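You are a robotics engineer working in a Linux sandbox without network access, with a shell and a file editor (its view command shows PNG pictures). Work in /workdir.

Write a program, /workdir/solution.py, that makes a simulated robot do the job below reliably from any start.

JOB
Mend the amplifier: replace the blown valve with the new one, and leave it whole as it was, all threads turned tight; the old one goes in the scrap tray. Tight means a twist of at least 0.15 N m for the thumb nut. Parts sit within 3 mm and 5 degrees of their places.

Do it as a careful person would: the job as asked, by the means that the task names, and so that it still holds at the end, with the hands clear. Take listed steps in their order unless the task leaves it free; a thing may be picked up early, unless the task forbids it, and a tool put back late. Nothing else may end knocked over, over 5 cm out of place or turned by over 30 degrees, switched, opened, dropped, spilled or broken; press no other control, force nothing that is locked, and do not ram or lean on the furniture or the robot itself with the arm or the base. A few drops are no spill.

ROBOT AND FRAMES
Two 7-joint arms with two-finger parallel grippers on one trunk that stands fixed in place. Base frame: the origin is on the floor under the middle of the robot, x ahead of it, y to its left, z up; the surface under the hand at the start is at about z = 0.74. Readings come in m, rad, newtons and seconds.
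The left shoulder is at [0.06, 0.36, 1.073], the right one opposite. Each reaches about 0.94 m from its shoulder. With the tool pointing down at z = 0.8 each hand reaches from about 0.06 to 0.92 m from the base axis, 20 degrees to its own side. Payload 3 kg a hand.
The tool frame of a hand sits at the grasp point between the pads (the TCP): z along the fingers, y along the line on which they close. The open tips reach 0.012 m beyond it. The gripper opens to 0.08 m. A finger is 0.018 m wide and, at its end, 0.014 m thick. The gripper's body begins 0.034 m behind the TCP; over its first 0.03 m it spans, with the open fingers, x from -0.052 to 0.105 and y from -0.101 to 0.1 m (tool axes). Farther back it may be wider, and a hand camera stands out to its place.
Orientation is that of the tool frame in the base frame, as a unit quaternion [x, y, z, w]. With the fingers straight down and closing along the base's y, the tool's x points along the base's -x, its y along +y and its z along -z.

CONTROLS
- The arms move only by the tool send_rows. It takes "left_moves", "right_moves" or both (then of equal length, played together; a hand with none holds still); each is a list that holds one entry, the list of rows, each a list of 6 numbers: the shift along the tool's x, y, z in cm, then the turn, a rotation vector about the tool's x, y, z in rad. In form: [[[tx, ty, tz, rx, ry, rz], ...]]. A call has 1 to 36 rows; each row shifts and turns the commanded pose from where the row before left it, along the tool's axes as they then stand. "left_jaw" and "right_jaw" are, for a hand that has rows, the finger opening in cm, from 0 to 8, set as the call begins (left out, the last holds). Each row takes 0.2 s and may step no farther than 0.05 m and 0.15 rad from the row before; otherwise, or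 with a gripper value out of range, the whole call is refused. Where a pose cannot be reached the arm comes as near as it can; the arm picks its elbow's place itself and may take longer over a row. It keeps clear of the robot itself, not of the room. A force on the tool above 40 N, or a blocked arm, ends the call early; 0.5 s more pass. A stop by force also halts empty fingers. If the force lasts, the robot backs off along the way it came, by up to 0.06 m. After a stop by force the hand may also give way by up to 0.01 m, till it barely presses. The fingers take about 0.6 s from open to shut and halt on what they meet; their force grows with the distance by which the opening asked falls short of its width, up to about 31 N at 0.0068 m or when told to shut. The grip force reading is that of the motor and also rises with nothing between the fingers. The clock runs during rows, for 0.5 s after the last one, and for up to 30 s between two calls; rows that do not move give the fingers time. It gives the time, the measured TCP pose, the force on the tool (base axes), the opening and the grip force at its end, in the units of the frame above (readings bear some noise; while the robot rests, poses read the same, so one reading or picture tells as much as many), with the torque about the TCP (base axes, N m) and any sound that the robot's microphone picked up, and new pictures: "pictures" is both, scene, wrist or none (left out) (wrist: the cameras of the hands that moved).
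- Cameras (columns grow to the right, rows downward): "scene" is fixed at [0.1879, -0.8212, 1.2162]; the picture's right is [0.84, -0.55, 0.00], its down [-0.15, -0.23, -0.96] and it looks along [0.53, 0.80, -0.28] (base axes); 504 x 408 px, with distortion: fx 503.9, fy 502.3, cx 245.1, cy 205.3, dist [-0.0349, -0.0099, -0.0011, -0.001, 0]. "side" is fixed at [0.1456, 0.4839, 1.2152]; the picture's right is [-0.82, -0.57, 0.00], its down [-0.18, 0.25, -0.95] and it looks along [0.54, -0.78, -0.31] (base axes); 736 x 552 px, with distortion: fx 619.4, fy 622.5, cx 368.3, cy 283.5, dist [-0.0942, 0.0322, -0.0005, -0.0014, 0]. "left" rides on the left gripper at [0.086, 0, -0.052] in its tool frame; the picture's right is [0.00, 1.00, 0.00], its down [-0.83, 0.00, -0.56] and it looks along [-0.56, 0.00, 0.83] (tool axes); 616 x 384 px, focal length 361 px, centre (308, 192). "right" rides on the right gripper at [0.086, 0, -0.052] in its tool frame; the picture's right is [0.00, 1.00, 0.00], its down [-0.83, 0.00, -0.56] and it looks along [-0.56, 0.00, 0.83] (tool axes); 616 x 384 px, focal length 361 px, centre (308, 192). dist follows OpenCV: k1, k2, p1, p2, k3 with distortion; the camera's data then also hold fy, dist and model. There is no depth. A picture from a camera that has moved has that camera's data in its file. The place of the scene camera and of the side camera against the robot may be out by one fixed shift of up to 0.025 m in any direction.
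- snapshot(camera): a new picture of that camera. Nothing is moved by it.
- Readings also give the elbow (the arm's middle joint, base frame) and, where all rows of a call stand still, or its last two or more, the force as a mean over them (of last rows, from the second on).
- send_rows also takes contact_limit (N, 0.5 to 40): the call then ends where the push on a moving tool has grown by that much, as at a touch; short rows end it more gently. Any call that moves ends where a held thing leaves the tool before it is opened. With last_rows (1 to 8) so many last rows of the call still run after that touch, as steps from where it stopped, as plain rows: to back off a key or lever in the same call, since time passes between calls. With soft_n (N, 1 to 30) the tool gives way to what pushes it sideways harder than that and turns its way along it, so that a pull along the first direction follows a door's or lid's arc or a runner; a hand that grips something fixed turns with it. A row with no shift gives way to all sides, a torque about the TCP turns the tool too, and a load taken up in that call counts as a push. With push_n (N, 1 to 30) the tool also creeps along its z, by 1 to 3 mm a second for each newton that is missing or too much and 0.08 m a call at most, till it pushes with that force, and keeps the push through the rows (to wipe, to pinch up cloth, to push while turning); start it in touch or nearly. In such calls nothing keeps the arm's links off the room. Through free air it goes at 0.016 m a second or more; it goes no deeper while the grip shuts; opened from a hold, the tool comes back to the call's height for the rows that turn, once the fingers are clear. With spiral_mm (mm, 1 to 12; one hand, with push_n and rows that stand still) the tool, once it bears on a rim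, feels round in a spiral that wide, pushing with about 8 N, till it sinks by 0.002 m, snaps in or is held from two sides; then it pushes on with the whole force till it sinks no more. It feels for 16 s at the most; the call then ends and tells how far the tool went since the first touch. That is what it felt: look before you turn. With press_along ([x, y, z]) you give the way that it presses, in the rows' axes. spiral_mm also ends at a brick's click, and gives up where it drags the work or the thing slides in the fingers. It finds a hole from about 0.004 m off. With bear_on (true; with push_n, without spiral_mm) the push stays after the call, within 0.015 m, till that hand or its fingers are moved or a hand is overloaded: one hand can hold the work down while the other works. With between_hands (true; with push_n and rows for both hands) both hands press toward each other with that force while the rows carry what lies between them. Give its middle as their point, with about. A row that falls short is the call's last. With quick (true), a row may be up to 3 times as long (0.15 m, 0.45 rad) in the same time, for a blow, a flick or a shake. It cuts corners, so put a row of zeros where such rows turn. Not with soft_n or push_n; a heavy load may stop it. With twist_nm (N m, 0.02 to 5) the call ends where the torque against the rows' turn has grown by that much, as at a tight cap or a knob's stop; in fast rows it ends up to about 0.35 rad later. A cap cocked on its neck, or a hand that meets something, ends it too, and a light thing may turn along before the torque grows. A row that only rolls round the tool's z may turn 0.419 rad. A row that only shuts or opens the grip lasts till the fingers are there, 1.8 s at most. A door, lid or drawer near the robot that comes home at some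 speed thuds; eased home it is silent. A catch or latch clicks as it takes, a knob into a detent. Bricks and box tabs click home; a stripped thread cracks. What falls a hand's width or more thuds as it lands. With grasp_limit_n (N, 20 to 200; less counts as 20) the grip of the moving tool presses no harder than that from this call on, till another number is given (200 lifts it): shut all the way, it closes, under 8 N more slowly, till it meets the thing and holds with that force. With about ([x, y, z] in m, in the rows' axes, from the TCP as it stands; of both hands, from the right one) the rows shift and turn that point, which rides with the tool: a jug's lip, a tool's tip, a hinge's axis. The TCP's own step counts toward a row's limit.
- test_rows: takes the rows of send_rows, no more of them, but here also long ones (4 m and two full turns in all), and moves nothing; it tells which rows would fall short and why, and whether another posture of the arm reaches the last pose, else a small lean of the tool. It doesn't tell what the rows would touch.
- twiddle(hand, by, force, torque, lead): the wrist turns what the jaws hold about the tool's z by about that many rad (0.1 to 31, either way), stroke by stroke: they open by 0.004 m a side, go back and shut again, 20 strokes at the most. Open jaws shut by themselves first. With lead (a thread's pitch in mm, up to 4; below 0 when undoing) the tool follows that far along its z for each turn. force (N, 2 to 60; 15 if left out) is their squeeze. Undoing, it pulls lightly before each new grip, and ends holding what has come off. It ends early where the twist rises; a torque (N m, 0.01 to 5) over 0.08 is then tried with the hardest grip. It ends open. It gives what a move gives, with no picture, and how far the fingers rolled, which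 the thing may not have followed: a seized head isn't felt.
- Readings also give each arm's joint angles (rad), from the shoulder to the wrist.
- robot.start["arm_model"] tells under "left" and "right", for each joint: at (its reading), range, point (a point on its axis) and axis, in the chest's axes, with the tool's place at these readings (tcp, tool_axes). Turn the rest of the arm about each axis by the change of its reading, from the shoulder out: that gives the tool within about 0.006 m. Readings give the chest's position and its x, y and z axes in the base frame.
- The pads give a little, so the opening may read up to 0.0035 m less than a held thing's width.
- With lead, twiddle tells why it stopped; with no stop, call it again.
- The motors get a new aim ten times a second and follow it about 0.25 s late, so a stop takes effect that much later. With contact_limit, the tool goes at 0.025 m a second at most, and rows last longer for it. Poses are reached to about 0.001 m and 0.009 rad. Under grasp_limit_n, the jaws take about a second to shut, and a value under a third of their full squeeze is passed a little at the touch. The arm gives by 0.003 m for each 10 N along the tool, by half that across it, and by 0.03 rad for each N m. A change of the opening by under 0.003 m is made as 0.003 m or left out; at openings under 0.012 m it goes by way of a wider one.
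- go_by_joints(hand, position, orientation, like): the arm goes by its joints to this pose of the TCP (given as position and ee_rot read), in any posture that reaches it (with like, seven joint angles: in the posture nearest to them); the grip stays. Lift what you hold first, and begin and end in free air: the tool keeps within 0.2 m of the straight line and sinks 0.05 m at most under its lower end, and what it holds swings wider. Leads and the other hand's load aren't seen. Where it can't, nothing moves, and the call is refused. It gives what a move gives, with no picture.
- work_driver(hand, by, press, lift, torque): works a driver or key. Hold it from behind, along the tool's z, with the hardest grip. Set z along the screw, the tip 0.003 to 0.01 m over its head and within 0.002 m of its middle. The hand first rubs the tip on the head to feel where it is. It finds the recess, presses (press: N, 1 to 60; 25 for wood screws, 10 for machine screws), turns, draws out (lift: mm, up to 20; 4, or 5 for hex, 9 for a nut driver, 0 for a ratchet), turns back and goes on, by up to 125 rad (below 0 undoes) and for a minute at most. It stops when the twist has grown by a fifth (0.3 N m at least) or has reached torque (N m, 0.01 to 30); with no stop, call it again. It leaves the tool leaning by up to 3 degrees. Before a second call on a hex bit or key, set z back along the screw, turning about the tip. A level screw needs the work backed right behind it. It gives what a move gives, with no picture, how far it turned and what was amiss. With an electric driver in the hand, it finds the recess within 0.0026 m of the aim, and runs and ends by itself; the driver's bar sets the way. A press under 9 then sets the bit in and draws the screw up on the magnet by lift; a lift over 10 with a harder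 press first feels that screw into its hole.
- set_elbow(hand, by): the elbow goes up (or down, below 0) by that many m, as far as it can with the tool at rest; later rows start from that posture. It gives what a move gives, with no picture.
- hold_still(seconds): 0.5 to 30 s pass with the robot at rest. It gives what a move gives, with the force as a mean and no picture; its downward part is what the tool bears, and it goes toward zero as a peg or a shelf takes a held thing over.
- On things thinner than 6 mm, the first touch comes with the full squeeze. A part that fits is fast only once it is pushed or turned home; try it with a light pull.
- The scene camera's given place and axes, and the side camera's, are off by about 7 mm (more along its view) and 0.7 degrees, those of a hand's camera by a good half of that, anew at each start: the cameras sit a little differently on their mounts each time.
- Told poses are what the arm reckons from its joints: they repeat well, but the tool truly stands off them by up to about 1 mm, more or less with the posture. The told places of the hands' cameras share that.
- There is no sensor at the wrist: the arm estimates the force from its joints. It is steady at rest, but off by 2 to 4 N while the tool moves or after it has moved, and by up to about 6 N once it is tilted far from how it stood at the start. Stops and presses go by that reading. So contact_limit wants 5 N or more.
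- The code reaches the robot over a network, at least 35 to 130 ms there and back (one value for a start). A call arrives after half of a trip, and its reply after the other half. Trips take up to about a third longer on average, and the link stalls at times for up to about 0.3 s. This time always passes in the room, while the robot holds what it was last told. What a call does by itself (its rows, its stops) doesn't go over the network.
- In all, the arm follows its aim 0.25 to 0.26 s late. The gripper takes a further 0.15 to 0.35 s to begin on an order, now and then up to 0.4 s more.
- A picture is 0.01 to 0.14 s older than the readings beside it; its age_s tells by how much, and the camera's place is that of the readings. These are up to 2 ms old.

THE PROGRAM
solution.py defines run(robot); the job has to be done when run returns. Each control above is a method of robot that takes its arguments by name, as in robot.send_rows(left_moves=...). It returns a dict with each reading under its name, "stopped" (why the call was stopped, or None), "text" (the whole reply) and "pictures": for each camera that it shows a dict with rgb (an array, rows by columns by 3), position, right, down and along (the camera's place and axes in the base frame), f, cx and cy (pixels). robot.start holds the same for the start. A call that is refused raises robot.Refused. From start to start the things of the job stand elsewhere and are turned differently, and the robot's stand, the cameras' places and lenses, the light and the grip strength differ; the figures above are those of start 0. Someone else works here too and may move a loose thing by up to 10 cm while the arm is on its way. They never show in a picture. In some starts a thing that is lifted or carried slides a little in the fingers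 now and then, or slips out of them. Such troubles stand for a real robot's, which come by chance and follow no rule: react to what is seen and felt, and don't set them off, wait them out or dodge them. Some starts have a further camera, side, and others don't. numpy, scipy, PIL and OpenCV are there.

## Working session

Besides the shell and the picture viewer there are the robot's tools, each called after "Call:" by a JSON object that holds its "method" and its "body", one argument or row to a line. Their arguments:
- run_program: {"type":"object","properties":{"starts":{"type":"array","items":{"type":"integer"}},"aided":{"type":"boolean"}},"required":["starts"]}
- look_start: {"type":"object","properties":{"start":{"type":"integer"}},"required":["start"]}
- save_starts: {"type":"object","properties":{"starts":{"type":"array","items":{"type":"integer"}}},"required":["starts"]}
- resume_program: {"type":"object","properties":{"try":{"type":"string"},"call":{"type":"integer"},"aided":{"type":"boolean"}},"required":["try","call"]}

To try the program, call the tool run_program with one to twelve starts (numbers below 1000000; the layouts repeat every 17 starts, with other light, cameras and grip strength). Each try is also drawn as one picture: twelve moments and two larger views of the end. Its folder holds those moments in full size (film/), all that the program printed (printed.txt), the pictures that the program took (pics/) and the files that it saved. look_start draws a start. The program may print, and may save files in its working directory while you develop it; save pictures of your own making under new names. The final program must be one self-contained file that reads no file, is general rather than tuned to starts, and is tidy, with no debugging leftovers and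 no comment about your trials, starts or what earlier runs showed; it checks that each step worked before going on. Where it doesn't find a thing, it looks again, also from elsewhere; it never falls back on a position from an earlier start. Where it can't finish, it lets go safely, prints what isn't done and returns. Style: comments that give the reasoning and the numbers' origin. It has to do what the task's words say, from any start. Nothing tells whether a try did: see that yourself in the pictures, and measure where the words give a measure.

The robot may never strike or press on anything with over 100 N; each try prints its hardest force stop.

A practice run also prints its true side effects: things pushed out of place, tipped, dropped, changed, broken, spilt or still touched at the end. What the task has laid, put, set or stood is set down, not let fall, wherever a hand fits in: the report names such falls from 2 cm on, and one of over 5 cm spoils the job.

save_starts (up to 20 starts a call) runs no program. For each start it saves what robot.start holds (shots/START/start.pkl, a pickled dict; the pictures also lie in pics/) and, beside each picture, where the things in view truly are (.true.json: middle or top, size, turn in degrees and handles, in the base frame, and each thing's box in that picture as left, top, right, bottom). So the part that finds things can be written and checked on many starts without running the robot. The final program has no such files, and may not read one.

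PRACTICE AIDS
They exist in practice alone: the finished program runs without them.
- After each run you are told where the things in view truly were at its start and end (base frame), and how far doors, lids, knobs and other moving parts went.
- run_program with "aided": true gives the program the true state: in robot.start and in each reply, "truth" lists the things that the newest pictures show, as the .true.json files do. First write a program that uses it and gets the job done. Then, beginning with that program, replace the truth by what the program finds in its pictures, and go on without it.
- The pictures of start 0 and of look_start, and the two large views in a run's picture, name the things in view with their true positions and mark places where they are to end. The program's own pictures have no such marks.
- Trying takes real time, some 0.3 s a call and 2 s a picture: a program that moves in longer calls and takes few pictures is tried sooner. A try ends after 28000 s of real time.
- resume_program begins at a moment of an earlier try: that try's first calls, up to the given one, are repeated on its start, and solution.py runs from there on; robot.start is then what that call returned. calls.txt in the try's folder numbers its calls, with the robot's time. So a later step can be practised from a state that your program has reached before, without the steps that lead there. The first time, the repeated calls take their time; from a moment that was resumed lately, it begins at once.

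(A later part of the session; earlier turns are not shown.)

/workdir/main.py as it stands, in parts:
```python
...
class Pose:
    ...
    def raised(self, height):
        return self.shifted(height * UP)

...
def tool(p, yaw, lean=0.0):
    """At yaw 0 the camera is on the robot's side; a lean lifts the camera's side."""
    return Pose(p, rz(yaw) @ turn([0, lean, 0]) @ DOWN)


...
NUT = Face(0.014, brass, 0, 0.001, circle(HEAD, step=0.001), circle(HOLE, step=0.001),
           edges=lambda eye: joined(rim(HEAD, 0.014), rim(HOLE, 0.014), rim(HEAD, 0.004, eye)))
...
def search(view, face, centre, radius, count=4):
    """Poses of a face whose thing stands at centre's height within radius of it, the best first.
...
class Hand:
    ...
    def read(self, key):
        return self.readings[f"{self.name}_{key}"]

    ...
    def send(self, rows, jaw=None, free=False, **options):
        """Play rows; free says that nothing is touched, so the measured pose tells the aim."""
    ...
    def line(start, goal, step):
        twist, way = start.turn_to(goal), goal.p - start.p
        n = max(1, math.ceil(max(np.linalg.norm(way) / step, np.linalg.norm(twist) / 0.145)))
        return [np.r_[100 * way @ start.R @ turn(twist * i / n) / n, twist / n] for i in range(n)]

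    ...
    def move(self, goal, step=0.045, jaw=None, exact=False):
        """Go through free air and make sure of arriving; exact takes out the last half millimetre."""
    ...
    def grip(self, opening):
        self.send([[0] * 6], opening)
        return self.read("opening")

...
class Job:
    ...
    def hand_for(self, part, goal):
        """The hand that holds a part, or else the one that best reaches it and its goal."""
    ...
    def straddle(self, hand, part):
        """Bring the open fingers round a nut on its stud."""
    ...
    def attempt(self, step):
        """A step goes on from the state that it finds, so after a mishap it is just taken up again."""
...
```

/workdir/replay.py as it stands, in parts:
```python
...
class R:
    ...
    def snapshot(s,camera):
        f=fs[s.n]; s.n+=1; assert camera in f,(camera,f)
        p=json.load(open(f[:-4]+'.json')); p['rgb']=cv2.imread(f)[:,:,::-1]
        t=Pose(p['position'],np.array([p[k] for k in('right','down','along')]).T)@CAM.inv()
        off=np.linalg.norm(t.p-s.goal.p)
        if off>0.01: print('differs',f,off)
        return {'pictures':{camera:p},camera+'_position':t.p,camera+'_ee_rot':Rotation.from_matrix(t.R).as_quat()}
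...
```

View /workdir/v/o.png

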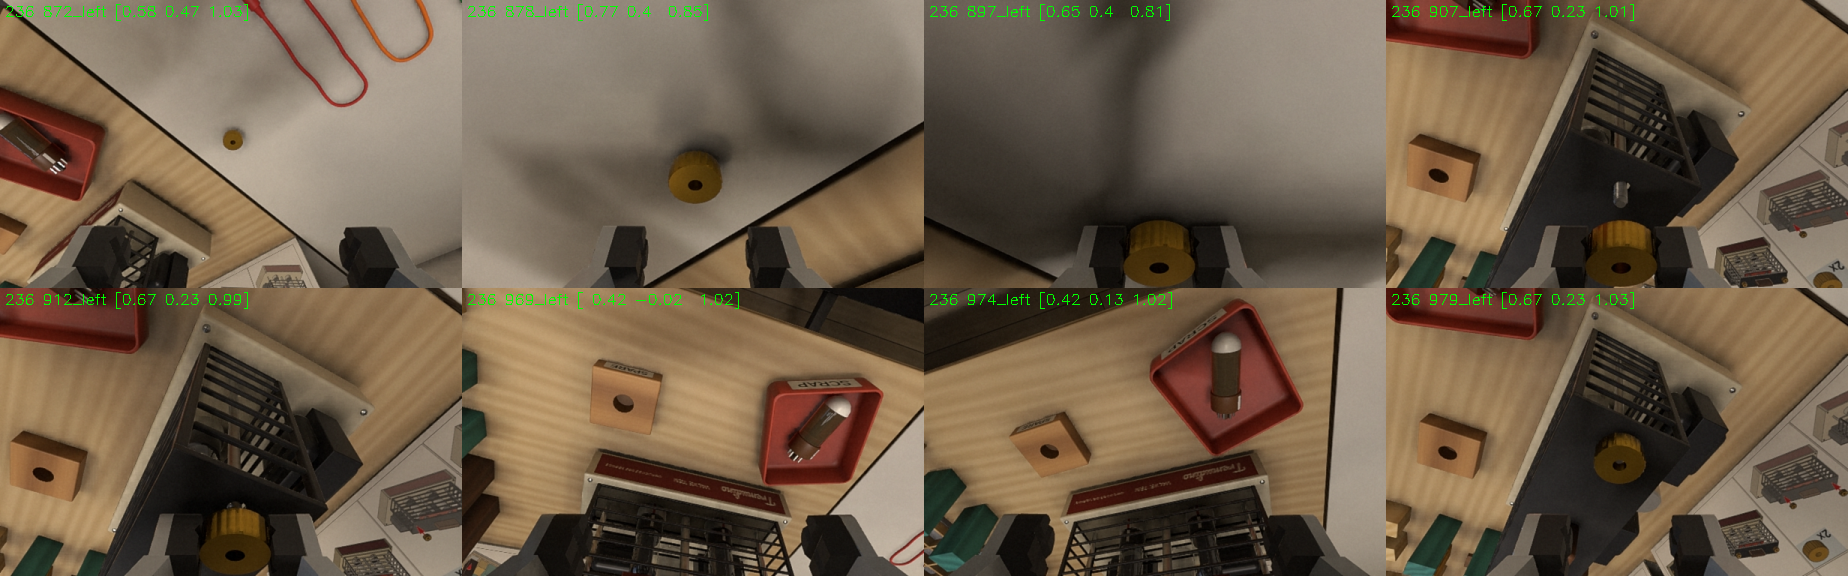

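```bash
cd /workdir; cat > solution.py <<'E'
import numpy as np
def show(r, tag):
    print(tag, r.get('stopped'), np.round(r['left_position'],4), np.round(r['left_ft_force'],1), np.round(r['left_torque'],2), r['left_opening'], r['left_finger_force'], r['left_joint angles'], r['left_elbow'])
def run(robot):
    show(robot.start,'start')
    print(robot.start['text'])
    half=[[0,0,0,0,0,2.35/6]]*6
    r=robot.send_rows(left_moves=[half+[[0,0,0.0016,0,0,0]]+half], pictures='both')
    show(r,'stroke'); print(r['text'])
    robot.snapshot(camera='side')
E
```

```text
(no output)
```

Call:
{"method": "resume_program", "body": {
  "try": "062_start236",
  "call": 899,
  "aided": true
}}

```text
start 236: the program ran to its end; ended at 1337 s after 2 calls; force stops 1, the hardest at 372 N; side effects: wj amp nut is still touched; picture: runs/063_start236/film.png
truly, at the start (base frame, m): valve retainer middle [0.706, 0.055, 0.884], turned -90.0 degrees; valve cage middle [0.706, 0.055, 0.864], turned -90.0 degrees; valve middle [0.706, 0.1, 0.837], turned -90.0 degrees; valve middle [0.575, -0.054, 0.794], turned -87.0 degrees; thumb nut middle [0.706, 0.055, 0.895], turned -90.0 degrees; thumb nut middle [0.706, 0.156, 0.922], turned -90.0 degrees; thumb nut middle [0.706, -0.046, 0.922], turned -90.0 degrees; blown valve middle [0.706, 0.01, 0.837], turned -90.0 degrees; scrap top [0.553, 0.164, 0.744], turned -70.0 degrees; diffuser block middle [0.591, -0.233, 0.781], turned -96.0 degrees; diffuser block middle [0.515, -0.235, 0.757], turned -90.0 degrees; diffuser block middle [0.588, -0.31, 0.769], turned -87.0 degrees; diffuser block middle [0.667, -0.233, 0.781], turned -91.0 degrees; diffuser block middle [0.515, -0.31, 0.757], turned -84.0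 degrees; diffuser block middle [0.743, -0.23, 0.793], turned -95.0 degrees; diffuser block middle [0.588, -0.385, 0.757], turned -95.0 degrees
truly, at the end (base frame, m): valve retainer middle [0.705, 0.055, 0.884], turned -90.0 degrees; valve cage middle [0.705, 0.055, 0.864], turned -90.0 degrees; valve middle [0.705, 0.1, 0.837], turned -90.0 degrees; valve middle [0.705, 0.01, 0.837], turned -90.0 degrees; thumb nut middle [0.705, 0.055, 0.895], turned 13.0 degrees; thumb nut middle [0.706, 0.156, 0.922], turned -2.0 degrees; thumb nut middle [0.705, -0.046, 0.922], turned -88.0 degrees; blown valve middle [0.545, 0.166, 0.76], turned 79.0 degrees; scrap top [0.553, 0.164, 0.744], turned -70.0 degrees; valve amplifier middle [0.742, 0.055, 0.832], turned -90.0 degrees; scrap tray middle [0.553, 0.164, 0.757], turned -70.0 degrees; valve holder middle [0.575, -0.054, 0.751], turned -87.0 degrees; amplifier leaflet middle [1.02, 0.072, 0.873], turned -90.0 degrees; red plug middle [0.604, 0.456, 0.746], turned 90.0 degrees; red patch lead middle [0.703, 0.475, 0.743]; red plug middle [0.604, 0.494, 0.746], turned 90.0 degrees
start None [0.7056 0.1563 0.929 ] [ 1.5 -0.4  0.3] [0.23 0.01 0.18] 0.0238 31.2 [0.812, 0.63, -0.604, 1.665, 0.421, 0.977, 1.241] [0.2601, 0.217, 1.2879]
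t: 1335.2
left_position: [0.7056, 0.1563, 0.929]
left_ee_rot: [-0.558, 0.83, -0.002, -0.001]
left_ft_force: [1.5, -0.4, 0.3]
left_mean force: [1.0, -0.49, 0.28]
left_torque: [0.23, 0.01, 0.18]
left_opening: 0.0238
left_finger_force: 31.2
left_joint angles: [0.812, 0.63, -0.604, 1.665, 0.421, 0.977, 1.241]
left_elbow: [0.2601, 0.217, 1.2879]
right_position: [0.2999, -0.62, 1.15]
right_ee_rot: [0.001, 1.0, -0.002, -0.001]
right_ft_force: [0.1, -0.8, 0.1]
right_mean force: [0.12, -0.74, 0.1]
right_torque: [0.22, -0.2, -0.26]
right_opening: 0.0371
right_finger_force: 0.0
right_joint angles: [-0.789, -0.654, -0.026, 2.48, -0.021, 1.314, -0.805]
right_elbow: [-0.0311, -0.2708, 1.3741]
left joints allow a turn about the tool's z of: [5.236, -1.047]
chest position: [0.0001, -0.0, 1.0729]
chest axes: [[1.0, 0.0, 0.0], [0.0, 1.0, 0.0], [0.0, 0.0, 1.0]]
stroke stopped in row 2 (left hand): the force on the tool passed its limit at 372 N (the readings are from after the stop); the commanded pose is now the measured one [0.7061 0.1555 0.9411] [1.5 0.3 6.4] [-0.01 -0.05 -0.14] 0.0 24.1 [0.787, 0.604, -0.574, 1.658, 0.38, 0.99, 1.119] [0.259, 0.224, 1.2939]
t: 1337.1
left_position: [0.7061, 0.1555, 0.9411]
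left_ee_rot: [-0.495, 0.869, -0.002, 0.0]
left_ft_force: [1.5, 0.3, 6.4]
left_torque: [-0.01, -0.05, -0.14]
left_opening: 0.0
left_finger_force: 24.1
left_joint angles: [0.787, 0.604, -0.574, 1.658, 0.38, 0.99, 1.119]
left_elbow: [0.259, 0.224, 1.2939]
right_position: [0.2997, -0.6201, 1.15]
right_ee_rot: [0.001, 1.0, -0.002, -0.001]
right_ft_force: [0.2, 1.1, 0.4]
right_torque: [0.06, -0.36, -0.12]
right_opening: 0.0371
right_finger_force: 0.1
right_joint angles: [-0.789, -0.654, -0.026, 2.48, -0.021, 1.314, -0.805]
right_elbow: [-0.0311, -0.2708, 1.3741]
left joints allow a turn about the tool's z of: [5.411, -1.222]
chest position: [0.0, -0.0001, 1.0729]
chest axes: [[1.0, 0.0, 0.0001], [0.0, 1.0, 0.0001], [-0.0001, -0.0001, 1.0]]
stops so far: 1, the hardest at 372 N
stopped in row 2 (left hand): the force on the tool passed its limit at 372 N (the readings are from after the stop); the commanded pose is now the measured one
```

```bash
cd /workdir; cat > solution.py <<'E'
import numpy as np
def show(r, tag):
    print(tag, r.get('stopped'), np.round(r['left_position'],4), np.round(r['left_ft_force'],1), np.round(r['left_torque'],2), r['left_opening'], r['left_finger_force'], r['left_joint angles'][6])
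def nut(r):
    return [ (np.round(t.get('middle'),4).tolist(), t.get('turn')) for t in r.get('truth',[]) if 'nut' in t.get('name','')]
def run(robot):
    show(robot.start,'start')
    r=robot.snapshot(camera='left'); print(r.get('truth'))
    r=robot.snapshot(camera='side')
    for i in range(14):
        r=robot.send_rows(left_moves=[[[0,0,0,0,0,0.08]]], pictures='wrist' if i%2 else 'none')
        show(r,'step%d'%i)
        if i%2: print(nut(r))
        if r['stopped']: break
    robot.snapshot(camera='side')
E
```

```text
(no output)
```

Call:
{"method": "resume_program", "body": {
  "try": "062_start236",
  "call": 899,
  "aided": true
}}

```text
start 236: the program crashed; ended at 1337 s after 4 calls; force stops 0; side effects: wj amp nut is still touched; picture: runs/064_start236/film.png
truly, at the start (base frame, m): valve retainer middle [0.706, 0.055, 0.884], turned -90.0 degrees; valve cage middle [0.706, 0.055, 0.864], turned -90.0 degrees; valve middle [0.706, 0.1, 0.837], turned -90.0 degrees; valve middle [0.575, -0.054, 0.794], turned -87.0 degrees; thumb nut middle [0.706, 0.055, 0.895], turned -90.0 degrees; thumb nut middle [0.706, 0.156, 0.922], turned -90.0 degrees; thumb nut middle [0.706, -0.046, 0.922], turned -90.0 degrees; blown valve middle [0.706, 0.01, 0.837], turned -90.0 degrees; scrap top [0.553, 0.164, 0.744], turned -70.0 degrees; diffuser block middle [0.591, -0.233, 0.781], turned -96.0 degrees; diffuser block middle [0.515, -0.235, 0.757], turned -90.0 degrees; diffuser block middle [0.588, -0.31, 0.769], turned -87.0 degrees; diffuser block middle [0.667, -0.233, 0.781], turned -91.0 degrees; diffuser block middle [0.515, -0.31, 0.757], turned -84.0 degrees; diffuser block middle [0.743, -0.23, 0.793], turned -95.0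 degrees; diffuser block middle [0.588, -0.385, 0.757], turned -95.0 degrees
truly, at the end (base frame, m): valve retainer middle [0.705, 0.055, 0.884], turned -90.0 degrees; valve cage middle [0.706, 0.055, 0.864], turned -90.0 degrees; valve middle [0.706, 0.1, 0.837], turned -90.0 degrees; valve middle [0.706, 0.01, 0.837], turned -90.0 degrees; thumb nut middle [0.706, 0.055, 0.895], turned 13.0 degrees; thumb nut middle [0.706, 0.156, 0.922], turned 42.0 degrees; thumb nut middle [0.705, -0.046, 0.922], turned -90.0 degrees; blown valve middle [0.545, 0.166, 0.76], turned 79.0 degrees; scrap top [0.553, 0.164, 0.744], turned -70.0 degrees; valve amplifier middle [0.743, 0.055, 0.832], turned -90.0 degrees; scrap tray middle [0.553, 0.164, 0.757], turned -70.0 degrees; valve holder middle [0.575, -0.054, 0.751], turned -87.0 degrees; amplifier leaflet middle [1.02, 0.072, 0.873], turned -90.0 degrees; red plug middle [0.604, 0.456, 0.746], turned 90.0 degrees; red patch lead middle [0.703, 0.475, 0.743]; red plug middle [0.604, 0.494, 0.746], turned 90.0 degrees
 [0.553, 0.164, 0.744], 'size': [0.104, 0.124], 'yaw': -70.0}, {'name': 'valve amplifier', 'centre': [0.743, 0.055, 0.832], 'size': [0.27, 0.16, 0.185], 'yaw': -90.0, 'tilt': 0, 'foot_top_z': [0.74, 0.925]}, {'name': 'scrap tray', 'centre': [0.553, 0.164, 0.757], 'size': [0.11, 0.13, 0.035], 'yaw': -70.0, 'tilt': 0, 'foot_top_z': [0.74, 0.775]}, {'name': 'valve holder', 'centre': [0.575, -0.054, 0.751], 'size': [0.07, 0.07, 0.022], 'yaw': -87.0, 'tilt': 0, 'foot_top_z': [0.74, 0.762]}, {'name': 'amplifier leaflet', 'centre': [1.02, 0.072, 0.873], 'size': [0.42, 0.193, 0.265], 'yaw': -90.0, 'tilt': 0, 'foot_top_z': [0.74, 1.005]}, {'name': 'red plug', 'centre': [0.604, 0.456, 0.746], 'size': [0.011, 0.011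, 0.05], 'yaw': 90.0, 'tilt': 90, 'foot_top_z': [0.74, 0.751]}, {'name': 'red patch lead', 'centre': [0.703, 0.475, 0.743], 'corners': [[0.627, 0.494, 0.745], [0.627, 0.456, 0.745], [0.764, 0.46, 0.742], [0.766, 0.492, 0.742]], 'top_z': 0.745}, {'name': 'red plug', 'centre': [0.604, 0.494, 0.746], 'size': [0.011, 0.011, 0.05], 'yaw': 90.0, 'tilt': 90, 'foot_top_z': [0.74, 0.751]}]
step0 None [0.7056 0.1562 0.929 ] [ 1.  -0.1  0.5] [0.17 0.02 0.1 ] 0.0235 30.8 1.168
step1 None [0.7056 0.1562 0.929 ] [ 1.3 -0.2 -0.2] [ 0.26  0.32 -0.04] 0.0235 31.2 1.089
Traceback (most recent call last):
  File "solution.py", line 13, in run
    if i%2: print(nut(r))
                  ~~~^^^
  File "solution.py", line 5, in nut
    return [ (np.round(t.get('middle'),4).tolist(), t.get('turn')) for t in r.get('truth',[]) if 'nut' in t.get('name','')]
              ~~~~~~~~^^^^^^^^^^^^^^^^^^^
TypeError: unsupported operand type(s) for *: 'NoneType' and 'float'
```

```bash
cd /workdir; cat > solution.py <<'E'
import numpy as np
def show(r, tag):
    print(tag, r.get('stopped'), np.round(r['left_position'],4), np.round(r['left_ft_force'],1), np.round(r['left_torque'],2), r['left_opening'], r['left_finger_force'], r['left_joint angles'][6], nut(r))
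def nut(r):
    return [ (t.get('centre'), t.get('yaw'), t.get('tilt')) for t in r.get('truth',[]) if 'nut' in t.get('name','') and t['centre'][1]>0.14]
def run(robot):
    show(robot.start,'start')
    for i in range(16):
        r=robot.send_rows(left_moves=[[[0,0,0,0,0,0.1]]], pictures='wrist')
        show(r,'step%d'%i)
        if r['stopped']: break
    robot.snapshot(camera='side')
E
```

```text
(no output)
```

Call:
{"method": "resume_program", "body": {
  "try": "062_start236",
  "call": 899,
  "aided": true
}}

```text
start 236: the program ran to its end; ended at 1347 s after 17 calls; force stops 0; side effects: wj amp nut is still touched; picture: runs/065_start236/film.png
truly, at the start (base frame, m): valve retainer middle [0.706, 0.055, 0.884], turned -90.0 degrees; valve cage middle [0.706, 0.055, 0.864], turned -90.0 degrees; valve middle [0.706, 0.1, 0.837], turned -90.0 degrees; valve middle [0.575, -0.054, 0.794], turned -87.0 degrees; thumb nut middle [0.706, 0.055, 0.895], turned -90.0 degrees; thumb nut middle [0.706, 0.156, 0.922], turned -90.0 degrees; thumb nut middle [0.706, -0.046, 0.922], turned -90.0 degrees; blown valve middle [0.706, 0.01, 0.837], turned -90.0 degrees; scrap top [0.553, 0.164, 0.744], turned -70.0 degrees; diffuser block middle [0.591, -0.233, 0.781], turned -96.0 degrees; diffuser block middle [0.515, -0.235, 0.757], turned -90.0 degrees; diffuser block middle [0.588, -0.31, 0.769], turned -87.0 degrees; diffuser block middle [0.667, -0.233, 0.781], turned -91.0 degrees; diffuser block middle [0.515, -0.31, 0.757], turned -84.0 degrees; diffuser block middle [0.743, -0.23, 0.793], turned -95.0 degrees; diffuser block middle [0.588, -0.385, 0.757], turned -95.0 degrees
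truly, at the end (base frame, m): valve retainer middle [0.705, 0.055, 0.884], turned -90.0 degrees; valve cage middle [0.706, 0.055, 0.864], turned -90.0 degrees; valve middle [0.706, 0.1, 0.837], turned -90.0 degrees; valve middle [0.706, 0.01, 0.837], turned -90.0 degrees; thumb nut middle [0.706, 0.055, 0.895], turned 13.0 degrees; thumb nut middle [0.706, 0.156, 0.922], turned 20.0 degrees; thumb nut middle [0.705, -0.046, 0.922], turned -90.0 degrees; blown valve middle [0.545, 0.166, 0.76], turned 79.0 degrees; scrap top [0.553, 0.164, 0.744], turned -70.0 degrees; valve amplifier middle [0.743, 0.055, 0.832], turned -90.0 degrees; scrap tray middle [0.553, 0.164, 0.757], turned -70.0 degrees; valve holder middle [0.575, -0.054, 0.751], turned -87.0 degrees; amplifier leaflet middle [1.02, 0.072, 0.873], turned -90.0 degrees; red plug middle [0.604, 0.456, 0.746], turned 90.0 degrees; red patch lead middle [0.703, 0.475, 0.743]; red plug middle [0.604, 0.494, 0.746], turned 90.0 degrees
start None [0.7056 0.1563 0.929 ] [ 1.5 -0.4  0.3] [0.23 0.01 0.18] 0.0238 31.2 1.241 [([0.706, 0.156, 0.922], 51.0, 0)]
step0 None [0.7056 0.1562 0.929 ] [ 0.4 -0.6 -0.3] [ 0.12 -0.06  0.08] 0.0235 31.0 1.143 [([0.706, 0.156, 0.922], 45.0, 0)]
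step1 None [0.7056 0.1562 0.929 ] [ 1.1 -0.3  0.4] [0.22 0.22 0.08] 0.0235 30.6 1.054 [([0.706, 0.156, 0.922], 39.0, 0)]
step2 None [0.7057 0.1562 0.929 ] [ 0.9  0.6 -0.4] [ 0.2   0.13 -0.07] 0.0235 30.9 0.963 [([0.706, 0.156, 0.922], 34.0, 0)]
step3 None [0.7057 0.1562 0.9291] [ 0.2 -0.1 -0.9] [ 0.11 -0.06  0.3 ] 0.0235 30.8 0.88 [([0.706, 0.156, 0.922], 30.0, 0)]
step4 None [0.7059 0.1564 0.9291] [0.4 1.4 0.6] [0.11 0.13 0.25] 0.0238 31.2 0.789 [([0.706, 0.156, 0.922], 26.0, 0)]
step5 None [0.706  0.1564 0.9291] [1.1 0.  0.9] [0.36 0.13 0.4 ] 0.0238 31.0 0.693 [([0.706, 0.156, 0.922], 22.0, 0)]
step6 None [0.7058 0.1562 0.9291] [ 1.5  0.6 -1.5] [0.22 0.11 0.19] 0.0241 31.4 0.606 [([0.706, 0.156, 0.922], 21.0, 0)]
step7 None [0.7057 0.1562 0.9291] [ 2.6 -0.3 -1.2] [0.25 0.33 0.16] 0.0241 31.4 0.513 [([0.706, 0.156, 0.922], 21.0, 0)]
step8 None [0.7056 0.1561 0.9291] [ 0.4  1.3 -1.7] [0.05 0.14 0.22] 0.0241 30.8 0.415 [([0.706, 0.156, 0.922], 21.0, 0)]
step9 None [0.7056 0.1561 0.9291] [ 0.7 -0.2 -0.9] [0.09 0.05 0.04] 0.0238 31.1 0.325 [([0.706, 0.156, 0.922], 21.0, 0)]
step10 None [0.7057 0.1561 0.9291] [1.4 0.  0.4] [0.2  0.11 0.19] 0.0238 31.4 0.234 [([0.706, 0.156, 0.922], 21.0, 0)]
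step11 None [0.7058 0.1561 0.9291] [ 0.2  2.3 -0.7] [ 0.17 -0.12  0.32] 0.0238 30.7 0.147 [([0.706, 0.156, 0.922], 20.0, 0)]
step12 None [0.7058 0.1561 0.9291] [ 0.2  0.1 -0.9] [0.17 0.09 0.26] 0.0241 30.8 0.049 [([0.706, 0.156, 0.922], 20.0, 0)]
step13 None [0.7058 0.1561 0.9291] [ 1.2  0.7 -0.7] [0.33 0.15 0.12] 0.0241 30.7 -0.059 [([0.706, 0.156, 0.922], 20.0, 0)]
step14 None [0.7058 0.1561 0.9291] [ 1.5 -0.4 -1.1] [0.2  0.17 0.07] 0.0238 30.8 -0.148 [([0.706, 0.156, 0.922], 20.0, 0)]
step15 None [0.7059 0.156  0.9292] [ 1.5 -0.7 -0.8] [0.43 0.07 0.21] 0.0238 31.1 -0.239 [([0.706, 0.156, 0.922], 20.0, 0)]
```

```bash
cd /workdir; cat > stub_speed.py <<'E'
import numpy as np
def show(r, tag):
    print(tag, r['t'], r.get('stopped'), np.round(r['left_position'],4), np.round(r['left_ft_force'],1), np.round(r['left_torque'],2), r['left_opening'], r['left_joint angles'][6], nut(r))
def nut(r):
    return [ (t.get('centre'), t.get('yaw'), t.get('tilt')) for t in r.get('truth',[]) if 'nut' in t.get('name','') and t['centre'][1]>0.14]
def run(robot):
    r=robot.send_rows(left_moves=[[[0,0,0,0,0,STEP]]*int(round(4.7/STEP))], pictures='wrist')
    show(r,'step %g'%STEP)
E
(cat stub_speed.py; echo "STEP=0.41") > solution.py
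```

```text
(no output)
```

Call:
{"method": "resume_program", "body": {
  "try": "062_start236",
  "call": 899,
  "aided": true
}}

```text
start 236: the program ran to its end; ended at 1338 s after 1 calls; force stops 0; side effects: wj amp nut is still touched; picture: runs/066_start236/film.png
truly, at the start (base frame, m): valve retainer middle [0.706, 0.055, 0.884], turned -90.0 degrees; valve cage middle [0.706, 0.055, 0.864], turned -90.0 degrees; valve middle [0.706, 0.1, 0.837], turned -90.0 degrees; valve middle [0.575, -0.054, 0.794], turned -87.0 degrees; thumb nut middle [0.706, 0.055, 0.895], turned -90.0 degrees; thumb nut middle [0.706, 0.156, 0.922], turned -90.0 degrees; thumb nut middle [0.706, -0.046, 0.922], turned -90.0 degrees; blown valve middle [0.706, 0.01, 0.837], turned -90.0 degrees; scrap top [0.553, 0.164, 0.744], turned -70.0 degrees; diffuser block middle [0.591, -0.233, 0.781], turned -96.0 degrees; diffuser block middle [0.515, -0.235, 0.757], turned -90.0 degrees; diffuser block middle [0.588, -0.31, 0.769], turned -87.0 degrees; diffuser block middle [0.667, -0.233, 0.781], turned -91.0 degrees; diffuser block middle [0.515, -0.31, 0.757], turned -84.0 degrees; diffuser block middle [0.743, -0.23, 0.793], turned -95.0 degrees; diffuser block middle [0.588, -0.385, 0.757], turned -95.0 degrees
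truly, at the end (base frame, m): valve retainer middle [0.705, 0.055, 0.884], turned -90.0 degrees; valve cage middle [0.706, 0.055, 0.864], turned -90.0 degrees; valve middle [0.706, 0.1, 0.837], turned -90.0 degrees; valve middle [0.705, 0.01, 0.837], turned -90.0 degrees; thumb nut middle [0.706, 0.055, 0.895], turned 13.0 degrees; thumb nut middle [0.706, 0.156, 0.922], turned 18.0 degrees; thumb nut middle [0.705, -0.046, 0.922], turned -90.0 degrees; blown valve middle [0.545, 0.166, 0.76], turned 79.0 degrees; scrap top [0.553, 0.164, 0.744], turned -70.0 degrees; valve amplifier middle [0.743, 0.055, 0.832], turned -90.0 degrees; scrap tray middle [0.553, 0.164, 0.757], turned -70.0 degrees; valve holder middle [0.575, -0.054, 0.751], turned -87.0 degrees; amplifier leaflet middle [1.02, 0.072, 0.873], turned -90.0 degrees; red plug middle [0.604, 0.456, 0.746], turned 90.0 degrees; red patch lead middle [0.703, 0.475, 0.743]; red plug middle [0.604, 0.494, 0.746], turned 90.0 degrees
step 0.41 1338.0 None [0.7055 0.1562 0.9292] [ 0.3 -0.5 -1.1] [0.2  0.09 0.13] 0.0244 -2.957 [([0.706, 0.156, 0.922], 18.0, 0)]
```

```bash
cd /workdir; (cat stub_speed.py; echo "STEP=0.38") > solution.py
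```

```text
(no output)
```

Call:
{"method": "resume_program", "body": {
  "try": "062_start236",
  "call": 899,
  "aided": true
}}

```text
start 236: the program ran to its end; ended at 1338 s after 1 calls; force stops 0; side effects: wj amp nut is still touched; picture: runs/067_start236/film.png
truly, at the start (base frame, m): valve retainer middle [0.706, 0.055, 0.884], turned -90.0 degrees; valve cage middle [0.706, 0.055, 0.864], turned -90.0 degrees; valve middle [0.706, 0.1, 0.837], turned -90.0 degrees; valve middle [0.575, -0.054, 0.794], turned -87.0 degrees; thumb nut middle [0.706, 0.055, 0.895], turned -90.0 degrees; thumb nut middle [0.706, 0.156, 0.922], turned -90.0 degrees; thumb nut middle [0.706, -0.046, 0.922], turned -90.0 degrees; blown valve middle [0.706, 0.01, 0.837], turned -90.0 degrees; scrap top [0.553, 0.164, 0.744], turned -70.0 degrees; diffuser block middle [0.591, -0.233, 0.781], turned -96.0 degrees; diffuser block middle [0.515, -0.235, 0.757], turned -90.0 degrees; diffuser block middle [0.588, -0.31, 0.769], turned -87.0 degrees; diffuser block middle [0.667, -0.233, 0.781], turned -91.0 degrees; diffuser block middle [0.515, -0.31, 0.757], turned -84.0 degrees; diffuser block middle [0.743, -0.23, 0.793], turned -95.0 degrees; diffuser block middle [0.588, -0.385, 0.757], turned -95.0 degrees
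truly, at the end (base frame, m): valve retainer middle [0.705, 0.055, 0.884], turned -90.0 degrees; valve cage middle [0.706, 0.055, 0.864], turned -90.0 degrees; valve middle [0.706, 0.1, 0.837], turned -90.0 degrees; valve middle [0.705, 0.01, 0.837], turned -90.0 degrees; thumb nut middle [0.706, 0.055, 0.895], turned 13.0 degrees; thumb nut middle [0.706, 0.156, 0.922], turned 18.0 degrees; thumb nut middle [0.705, -0.046, 0.922], turned -90.0 degrees; blown valve middle [0.545, 0.166, 0.76], turned 79.0 degrees; scrap top [0.553, 0.164, 0.744], turned -70.0 degrees; valve amplifier middle [0.743, 0.055, 0.832], turned -90.0 degrees; scrap tray middle [0.553, 0.164, 0.757], turned -70.0 degrees; valve holder middle [0.575, -0.054, 0.751], turned -87.0 degrees; amplifier leaflet middle [1.02, 0.072, 0.873], turned -90.0 degrees; red plug middle [0.604, 0.456, 0.746], turned 90.0 degrees; red patch lead middle [0.703, 0.475, 0.743]; red plug middle [0.604, 0.494, 0.746], turned 90.0 degrees
step 0.38 1338.2 None [0.7059 0.1561 0.9292] [-0.5 -0.5 -0.9] [ 0.17 -0.11  0.27] 0.0244 -3.007 [([0.706, 0.156, 0.922], 18.0, 0)]
```

```bash
cd /workdir; (cat stub_speed.py; echo "STEP=0.14") > solution.py
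```

```text
(no output)
```

Call:
{"method": "resume_program", "body": {
  "try": "062_start236",
  "call": 899,
  "aided": true
}}

```text
start 236: the program ran to its end; ended at 1343 s after 1 calls; force stops 0; side effects: wj amp nut is still touched; picture: runs/068_start236/film.png
truly, at the start (base frame, m): valve retainer middle [0.706, 0.055, 0.884], turned -90.0 degrees; valve cage middle [0.706, 0.055, 0.864], turned -90.0 degrees; valve middle [0.706, 0.1, 0.837], turned -90.0 degrees; valve middle [0.575, -0.054, 0.794], turned -87.0 degrees; thumb nut middle [0.706, 0.055, 0.895], turned -90.0 degrees; thumb nut middle [0.706, 0.156, 0.922], turned -90.0 degrees; thumb nut middle [0.706, -0.046, 0.922], turned -90.0 degrees; blown valve middle [0.706, 0.01, 0.837], turned -90.0 degrees; scrap top [0.553, 0.164, 0.744], turned -70.0 degrees; diffuser block middle [0.591, -0.233, 0.781], turned -96.0 degrees; diffuser block middle [0.515, -0.235, 0.757], turned -90.0 degrees; diffuser block middle [0.588, -0.31, 0.769], turned -87.0 degrees; diffuser block middle [0.667, -0.233, 0.781], turned -91.0 degrees; diffuser block middle [0.515, -0.31, 0.757], turned -84.0 degrees; diffuser block middle [0.743, -0.23, 0.793], turned -95.0 degrees; diffuser block middle [0.588, -0.385, 0.757], turned -95.0 degrees
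truly, at the end (base frame, m): valve retainer middle [0.705, 0.055, 0.884], turned -90.0 degrees; valve cage middle [0.706, 0.055, 0.864], turned -90.0 degrees; valve middle [0.706, 0.1, 0.837], turned -90.0 degrees; valve middle [0.706, 0.01, 0.837], turned -90.0 degrees; thumb nut middle [0.706, 0.055, 0.895], turned 13.0 degrees; thumb nut middle [0.706, 0.156, 0.922], turned 19.0 degrees; thumb nut middle [0.705, -0.046, 0.922], turned -90.0 degrees; blown valve middle [0.545, 0.166, 0.76], turned 79.0 degrees; scrap top [0.553, 0.164, 0.744], turned -70.0 degrees; valve amplifier middle [0.743, 0.055, 0.832], turned -90.0 degrees; scrap tray middle [0.553, 0.164, 0.757], turned -70.0 degrees; valve holder middle [0.575, -0.054, 0.751], turned -87.0 degrees; amplifier leaflet middle [1.02, 0.072, 0.873], turned -90.0 degrees; red plug middle [0.604, 0.456, 0.746], turned 90.0 degrees; red patch lead middle [0.703, 0.475, 0.743]; red plug middle [0.604, 0.494, 0.746], turned 90.0 degrees
step 0.14 1342.6 None [0.7054 0.1563 0.9293] [ 0.6 -0.2  0.4] [0.18 0.18 0.06] 0.0238 -3.19 [([0.706, 0.156, 0.922], 19.0, 0)]
```

```bash
cd /workdir; sed -n 1105,1124p main.py; sed -n 1326,1358p main.py; cat > solution.py <<'E'
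import numpy as np
def run(robot):
    half=[[0,0,0,0,0,2.35/6]]*6
    r=robot.send_rows(left_moves=[half+[[0,0,0.0016,0,0,0]]+half], contact_limit=10)
    print(r['t'], r['stopped'], r['left_position'], r['left_opening'])
E
```

```text
                             key=lambda p: apart(start, p) + apart(p, goal.p))
            via = next((p for p in corners[:400] if over_bench(start, p) and over_bench(p, goal.p)), None)
        hand.travel(goal, via=via)

    def prepare(self):
        self.survey()
        near, far = sorted(self.hands, key=lambda hand: hand.distance(self.amp.p))
        self.calibrate(near)
        self.amp = near.amp
        for part in self.parts:
            if part.seated:
                part.pose = self.amp @ part.seat
        if min(far.distance(part.pose.p) for part in self.cage_nuts) < REACH:
            with contextlib.suppress(Trouble):  # the nearer hand may well do it alone
                self.calibrate(far)
        self.map_bench()
        self.plan_spots()

    # -- finding a part

    # -- taking and putting

    def hand_for(self, part, goal):
        """The hand that holds a part, or else the one that best reaches it and its goal."""
        if self.active.load:
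            return self.active
        if part.lost:
            self.find_fallen(self.use(self.nearest(part.pose.p, goal.p)), part)
        hand = self.nearest(part.pose.p, goal.p)
        if part.spot and not part.seated and not hand.reaches(part.pose.p):  # the other hand is to pass it on
            hand = next((other for other in self.hands if other.reaches(part.pose.p)), hand)
        return self.use(hand)

    def take(self, part, goal):
        """Get a part into a hand, from wherever it is by now; gives that hand."""
        hand = self.hand_for(part, goal)
        if hand.load:
            return hand
        if not part.seated:
            self.fetch(hand, part, goal)
            if part.face is UPTURNED:
                self.turn_over(hand, part)
                raise Trouble(f"the {part.name} lay upside down")
            if part.spot and hand is not self.nearest(goal.p) and not (hand.amp and hand.reaches(goal.p)):
                part.spot = self.free_spot(part, hand)
                self.set_down(hand, part)
                raise Trouble(f"the {part.name} had to be passed on to the other hand")
        elif part in self.nuts:
            self.unscrew(hand, part)
        else:
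            self.take_off_seat(hand, part)
        return hand
```

Call:
{"method": "resume_program", "body": {
  "try": "062_start236",
  "call": 899,
  "aided": true
}}

```text
start 236: the program ran to its end; ended at 1337 s after 1 calls; force stops 1, the hardest at 372 N; side effects: wj amp nut is still touched; picture: runs/069_start236/film.png
truly, at the start (base frame, m): valve retainer middle [0.706, 0.055, 0.884], turned -90.0 degrees; valve cage middle [0.706, 0.055, 0.864], turned -90.0 degrees; valve middle [0.706, 0.1, 0.837], turned -90.0 degrees; valve middle [0.575, -0.054, 0.794], turned -87.0 degrees; thumb nut middle [0.706, 0.055, 0.895], turned -90.0 degrees; thumb nut middle [0.706, 0.156, 0.922], turned -90.0 degrees; thumb nut middle [0.706, -0.046, 0.922], turned -90.0 degrees; blown valve middle [0.706, 0.01, 0.837], turned -90.0 degrees; scrap top [0.553, 0.164, 0.744], turned -70.0 degrees; diffuser block middle [0.591, -0.233, 0.781], turned -96.0 degrees; diffuser block middle [0.515, -0.235, 0.757], turned -90.0 degrees; diffuser block middle [0.588, -0.31, 0.769], turned -87.0 degrees; diffuser block middle [0.667, -0.233, 0.781], turned -91.0 degrees; diffuser block middle [0.515, -0.31, 0.757], turned -84.0 degrees; diffuser block middle [0.743, -0.23, 0.793], turned -95.0 degrees; diffuser block middle [0.588, -0.385, 0.757], turned -95.0 degrees
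truly, at the end (base frame, m): valve retainer middle [0.705, 0.055, 0.884], turned -90.0 degrees; valve cage middle [0.705, 0.055, 0.864], turned -90.0 degrees; valve middle [0.705, 0.1, 0.837], turned -90.0 degrees; valve middle [0.705, 0.01, 0.837], turned -90.0 degrees; thumb nut middle [0.705, 0.055, 0.895], turned 13.0 degrees; thumb nut middle [0.706, 0.156, 0.922], turned -2.0 degrees; thumb nut middle [0.705, -0.046, 0.922], turned -88.0 degrees; blown valve middle [0.545, 0.166, 0.76], turned 79.0 degrees; scrap top [0.553, 0.164, 0.744], turned -70.0 degrees; valve amplifier middle [0.742, 0.055, 0.832], turned -90.0 degrees; scrap tray middle [0.553, 0.164, 0.757], turned -70.0 degrees; valve holder middle [0.575, -0.054, 0.751], turned -87.0 degrees; amplifier leaflet middle [1.02, 0.072, 0.873], turned -90.0 degrees; red plug middle [0.604, 0.456, 0.746], turned 90.0 degrees; red patch lead middle [0.703, 0.475, 0.743]; red plug middle [0.604, 0.494, 0.746], turned 90.0 degrees
1337.1 stopped in row 2 (left hand): the force on the tool passed its limit at 372 N (the readings are from after the stop); the commanded pose is now the measured one [0.7061, 0.1555, 0.9411] 0.0
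```

```bash
cd /workdir; cat > stub_seat.py <<'E'
import sys, re, collections
sys.path.insert(0,'/workdir')
import numpy as np
import main as M
def rolls(a, step):
    n=max(1,int(np.ceil(abs(a)/step))); return [[0,0,0,0,0,a/n]]*n
def run(robot):
    job=M.Job(robot); job.attempt(job.prepare)
    rng=np.random.default_rng(int(abs(job.amp.p[1])*1e6)%100000)
    part=job.cage_nuts[int(rng.integers(2))]
    hand=job.hand_for(part, part.pose)
    job.attempt(lambda: job.straddle(hand, part))
    log=open('log.txt','w'); n=collections.Counter(); ev=collections.defaultdict(list)
    def home(target):
        hand.grip(part.jaw)
        top=hand.amp(part.seat.p)+M.NUT.height*M.UP
        if np.linalg.norm(hand.aim.p-top)>0.0003:
            hand.send(hand.line(hand.aim, M.tool(top, hand.aim.yaw), 0.005), free=True)
        wind=-hand.side*(M.WRIST_MIDDLE-hand.read("joint angles")[6])+target
        hand.send(hand.rolls(wind) or [[0]*6], free=True)
        return hand.grip(0)
    def go(kind, rows):
        r=hand.send(rows, contact_limit=10); n[kind]+=1
        log.write(f"{r['t']} {kind} {len(rows)} {r['stopped']} {hand.read('ft_force')} {hand.read('opening')}\n"); log.flush()
        if r['stopped']:
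            m=re.search(r'at (\d+) N', r['stopped']); ev[kind].append(int(m.group(1)) if m else 'touch')
            hand.grip(part.jaw); hand.aim=hand.pose
            hand.move(hand.aim.raised(0.03),0.01); job.straddle(hand, part); home(0)
        return r['stopped']
    home(0)
    for i in range(CYCLES):
        kind=PATTERN[i%len(PATTERN)]
        try:
            if kind=='C':
                home(-2.35); go('C', rolls(4.7,0.3917)); continue
            u=rng.uniform(0.45,1.3)
            go('undo', rolls(-u,0.3917))
            home(rng.uniform(-2.4,0.5))
            go(kind, rolls(u+0.9, 0.3917 if kind=='A' else 0.1))
        except job.failures as e:
            print('trouble', e); break
    print(dict(n), dict(ev))
    hand.grip(part.jaw); hand.move(hand.aim.raised(0.05),0.015)
E
(cat stub_seat.py; echo "CYCLES=150; PATTERN='ABAACABAABAABC'") > solution.py
```

```text
(no output)
```

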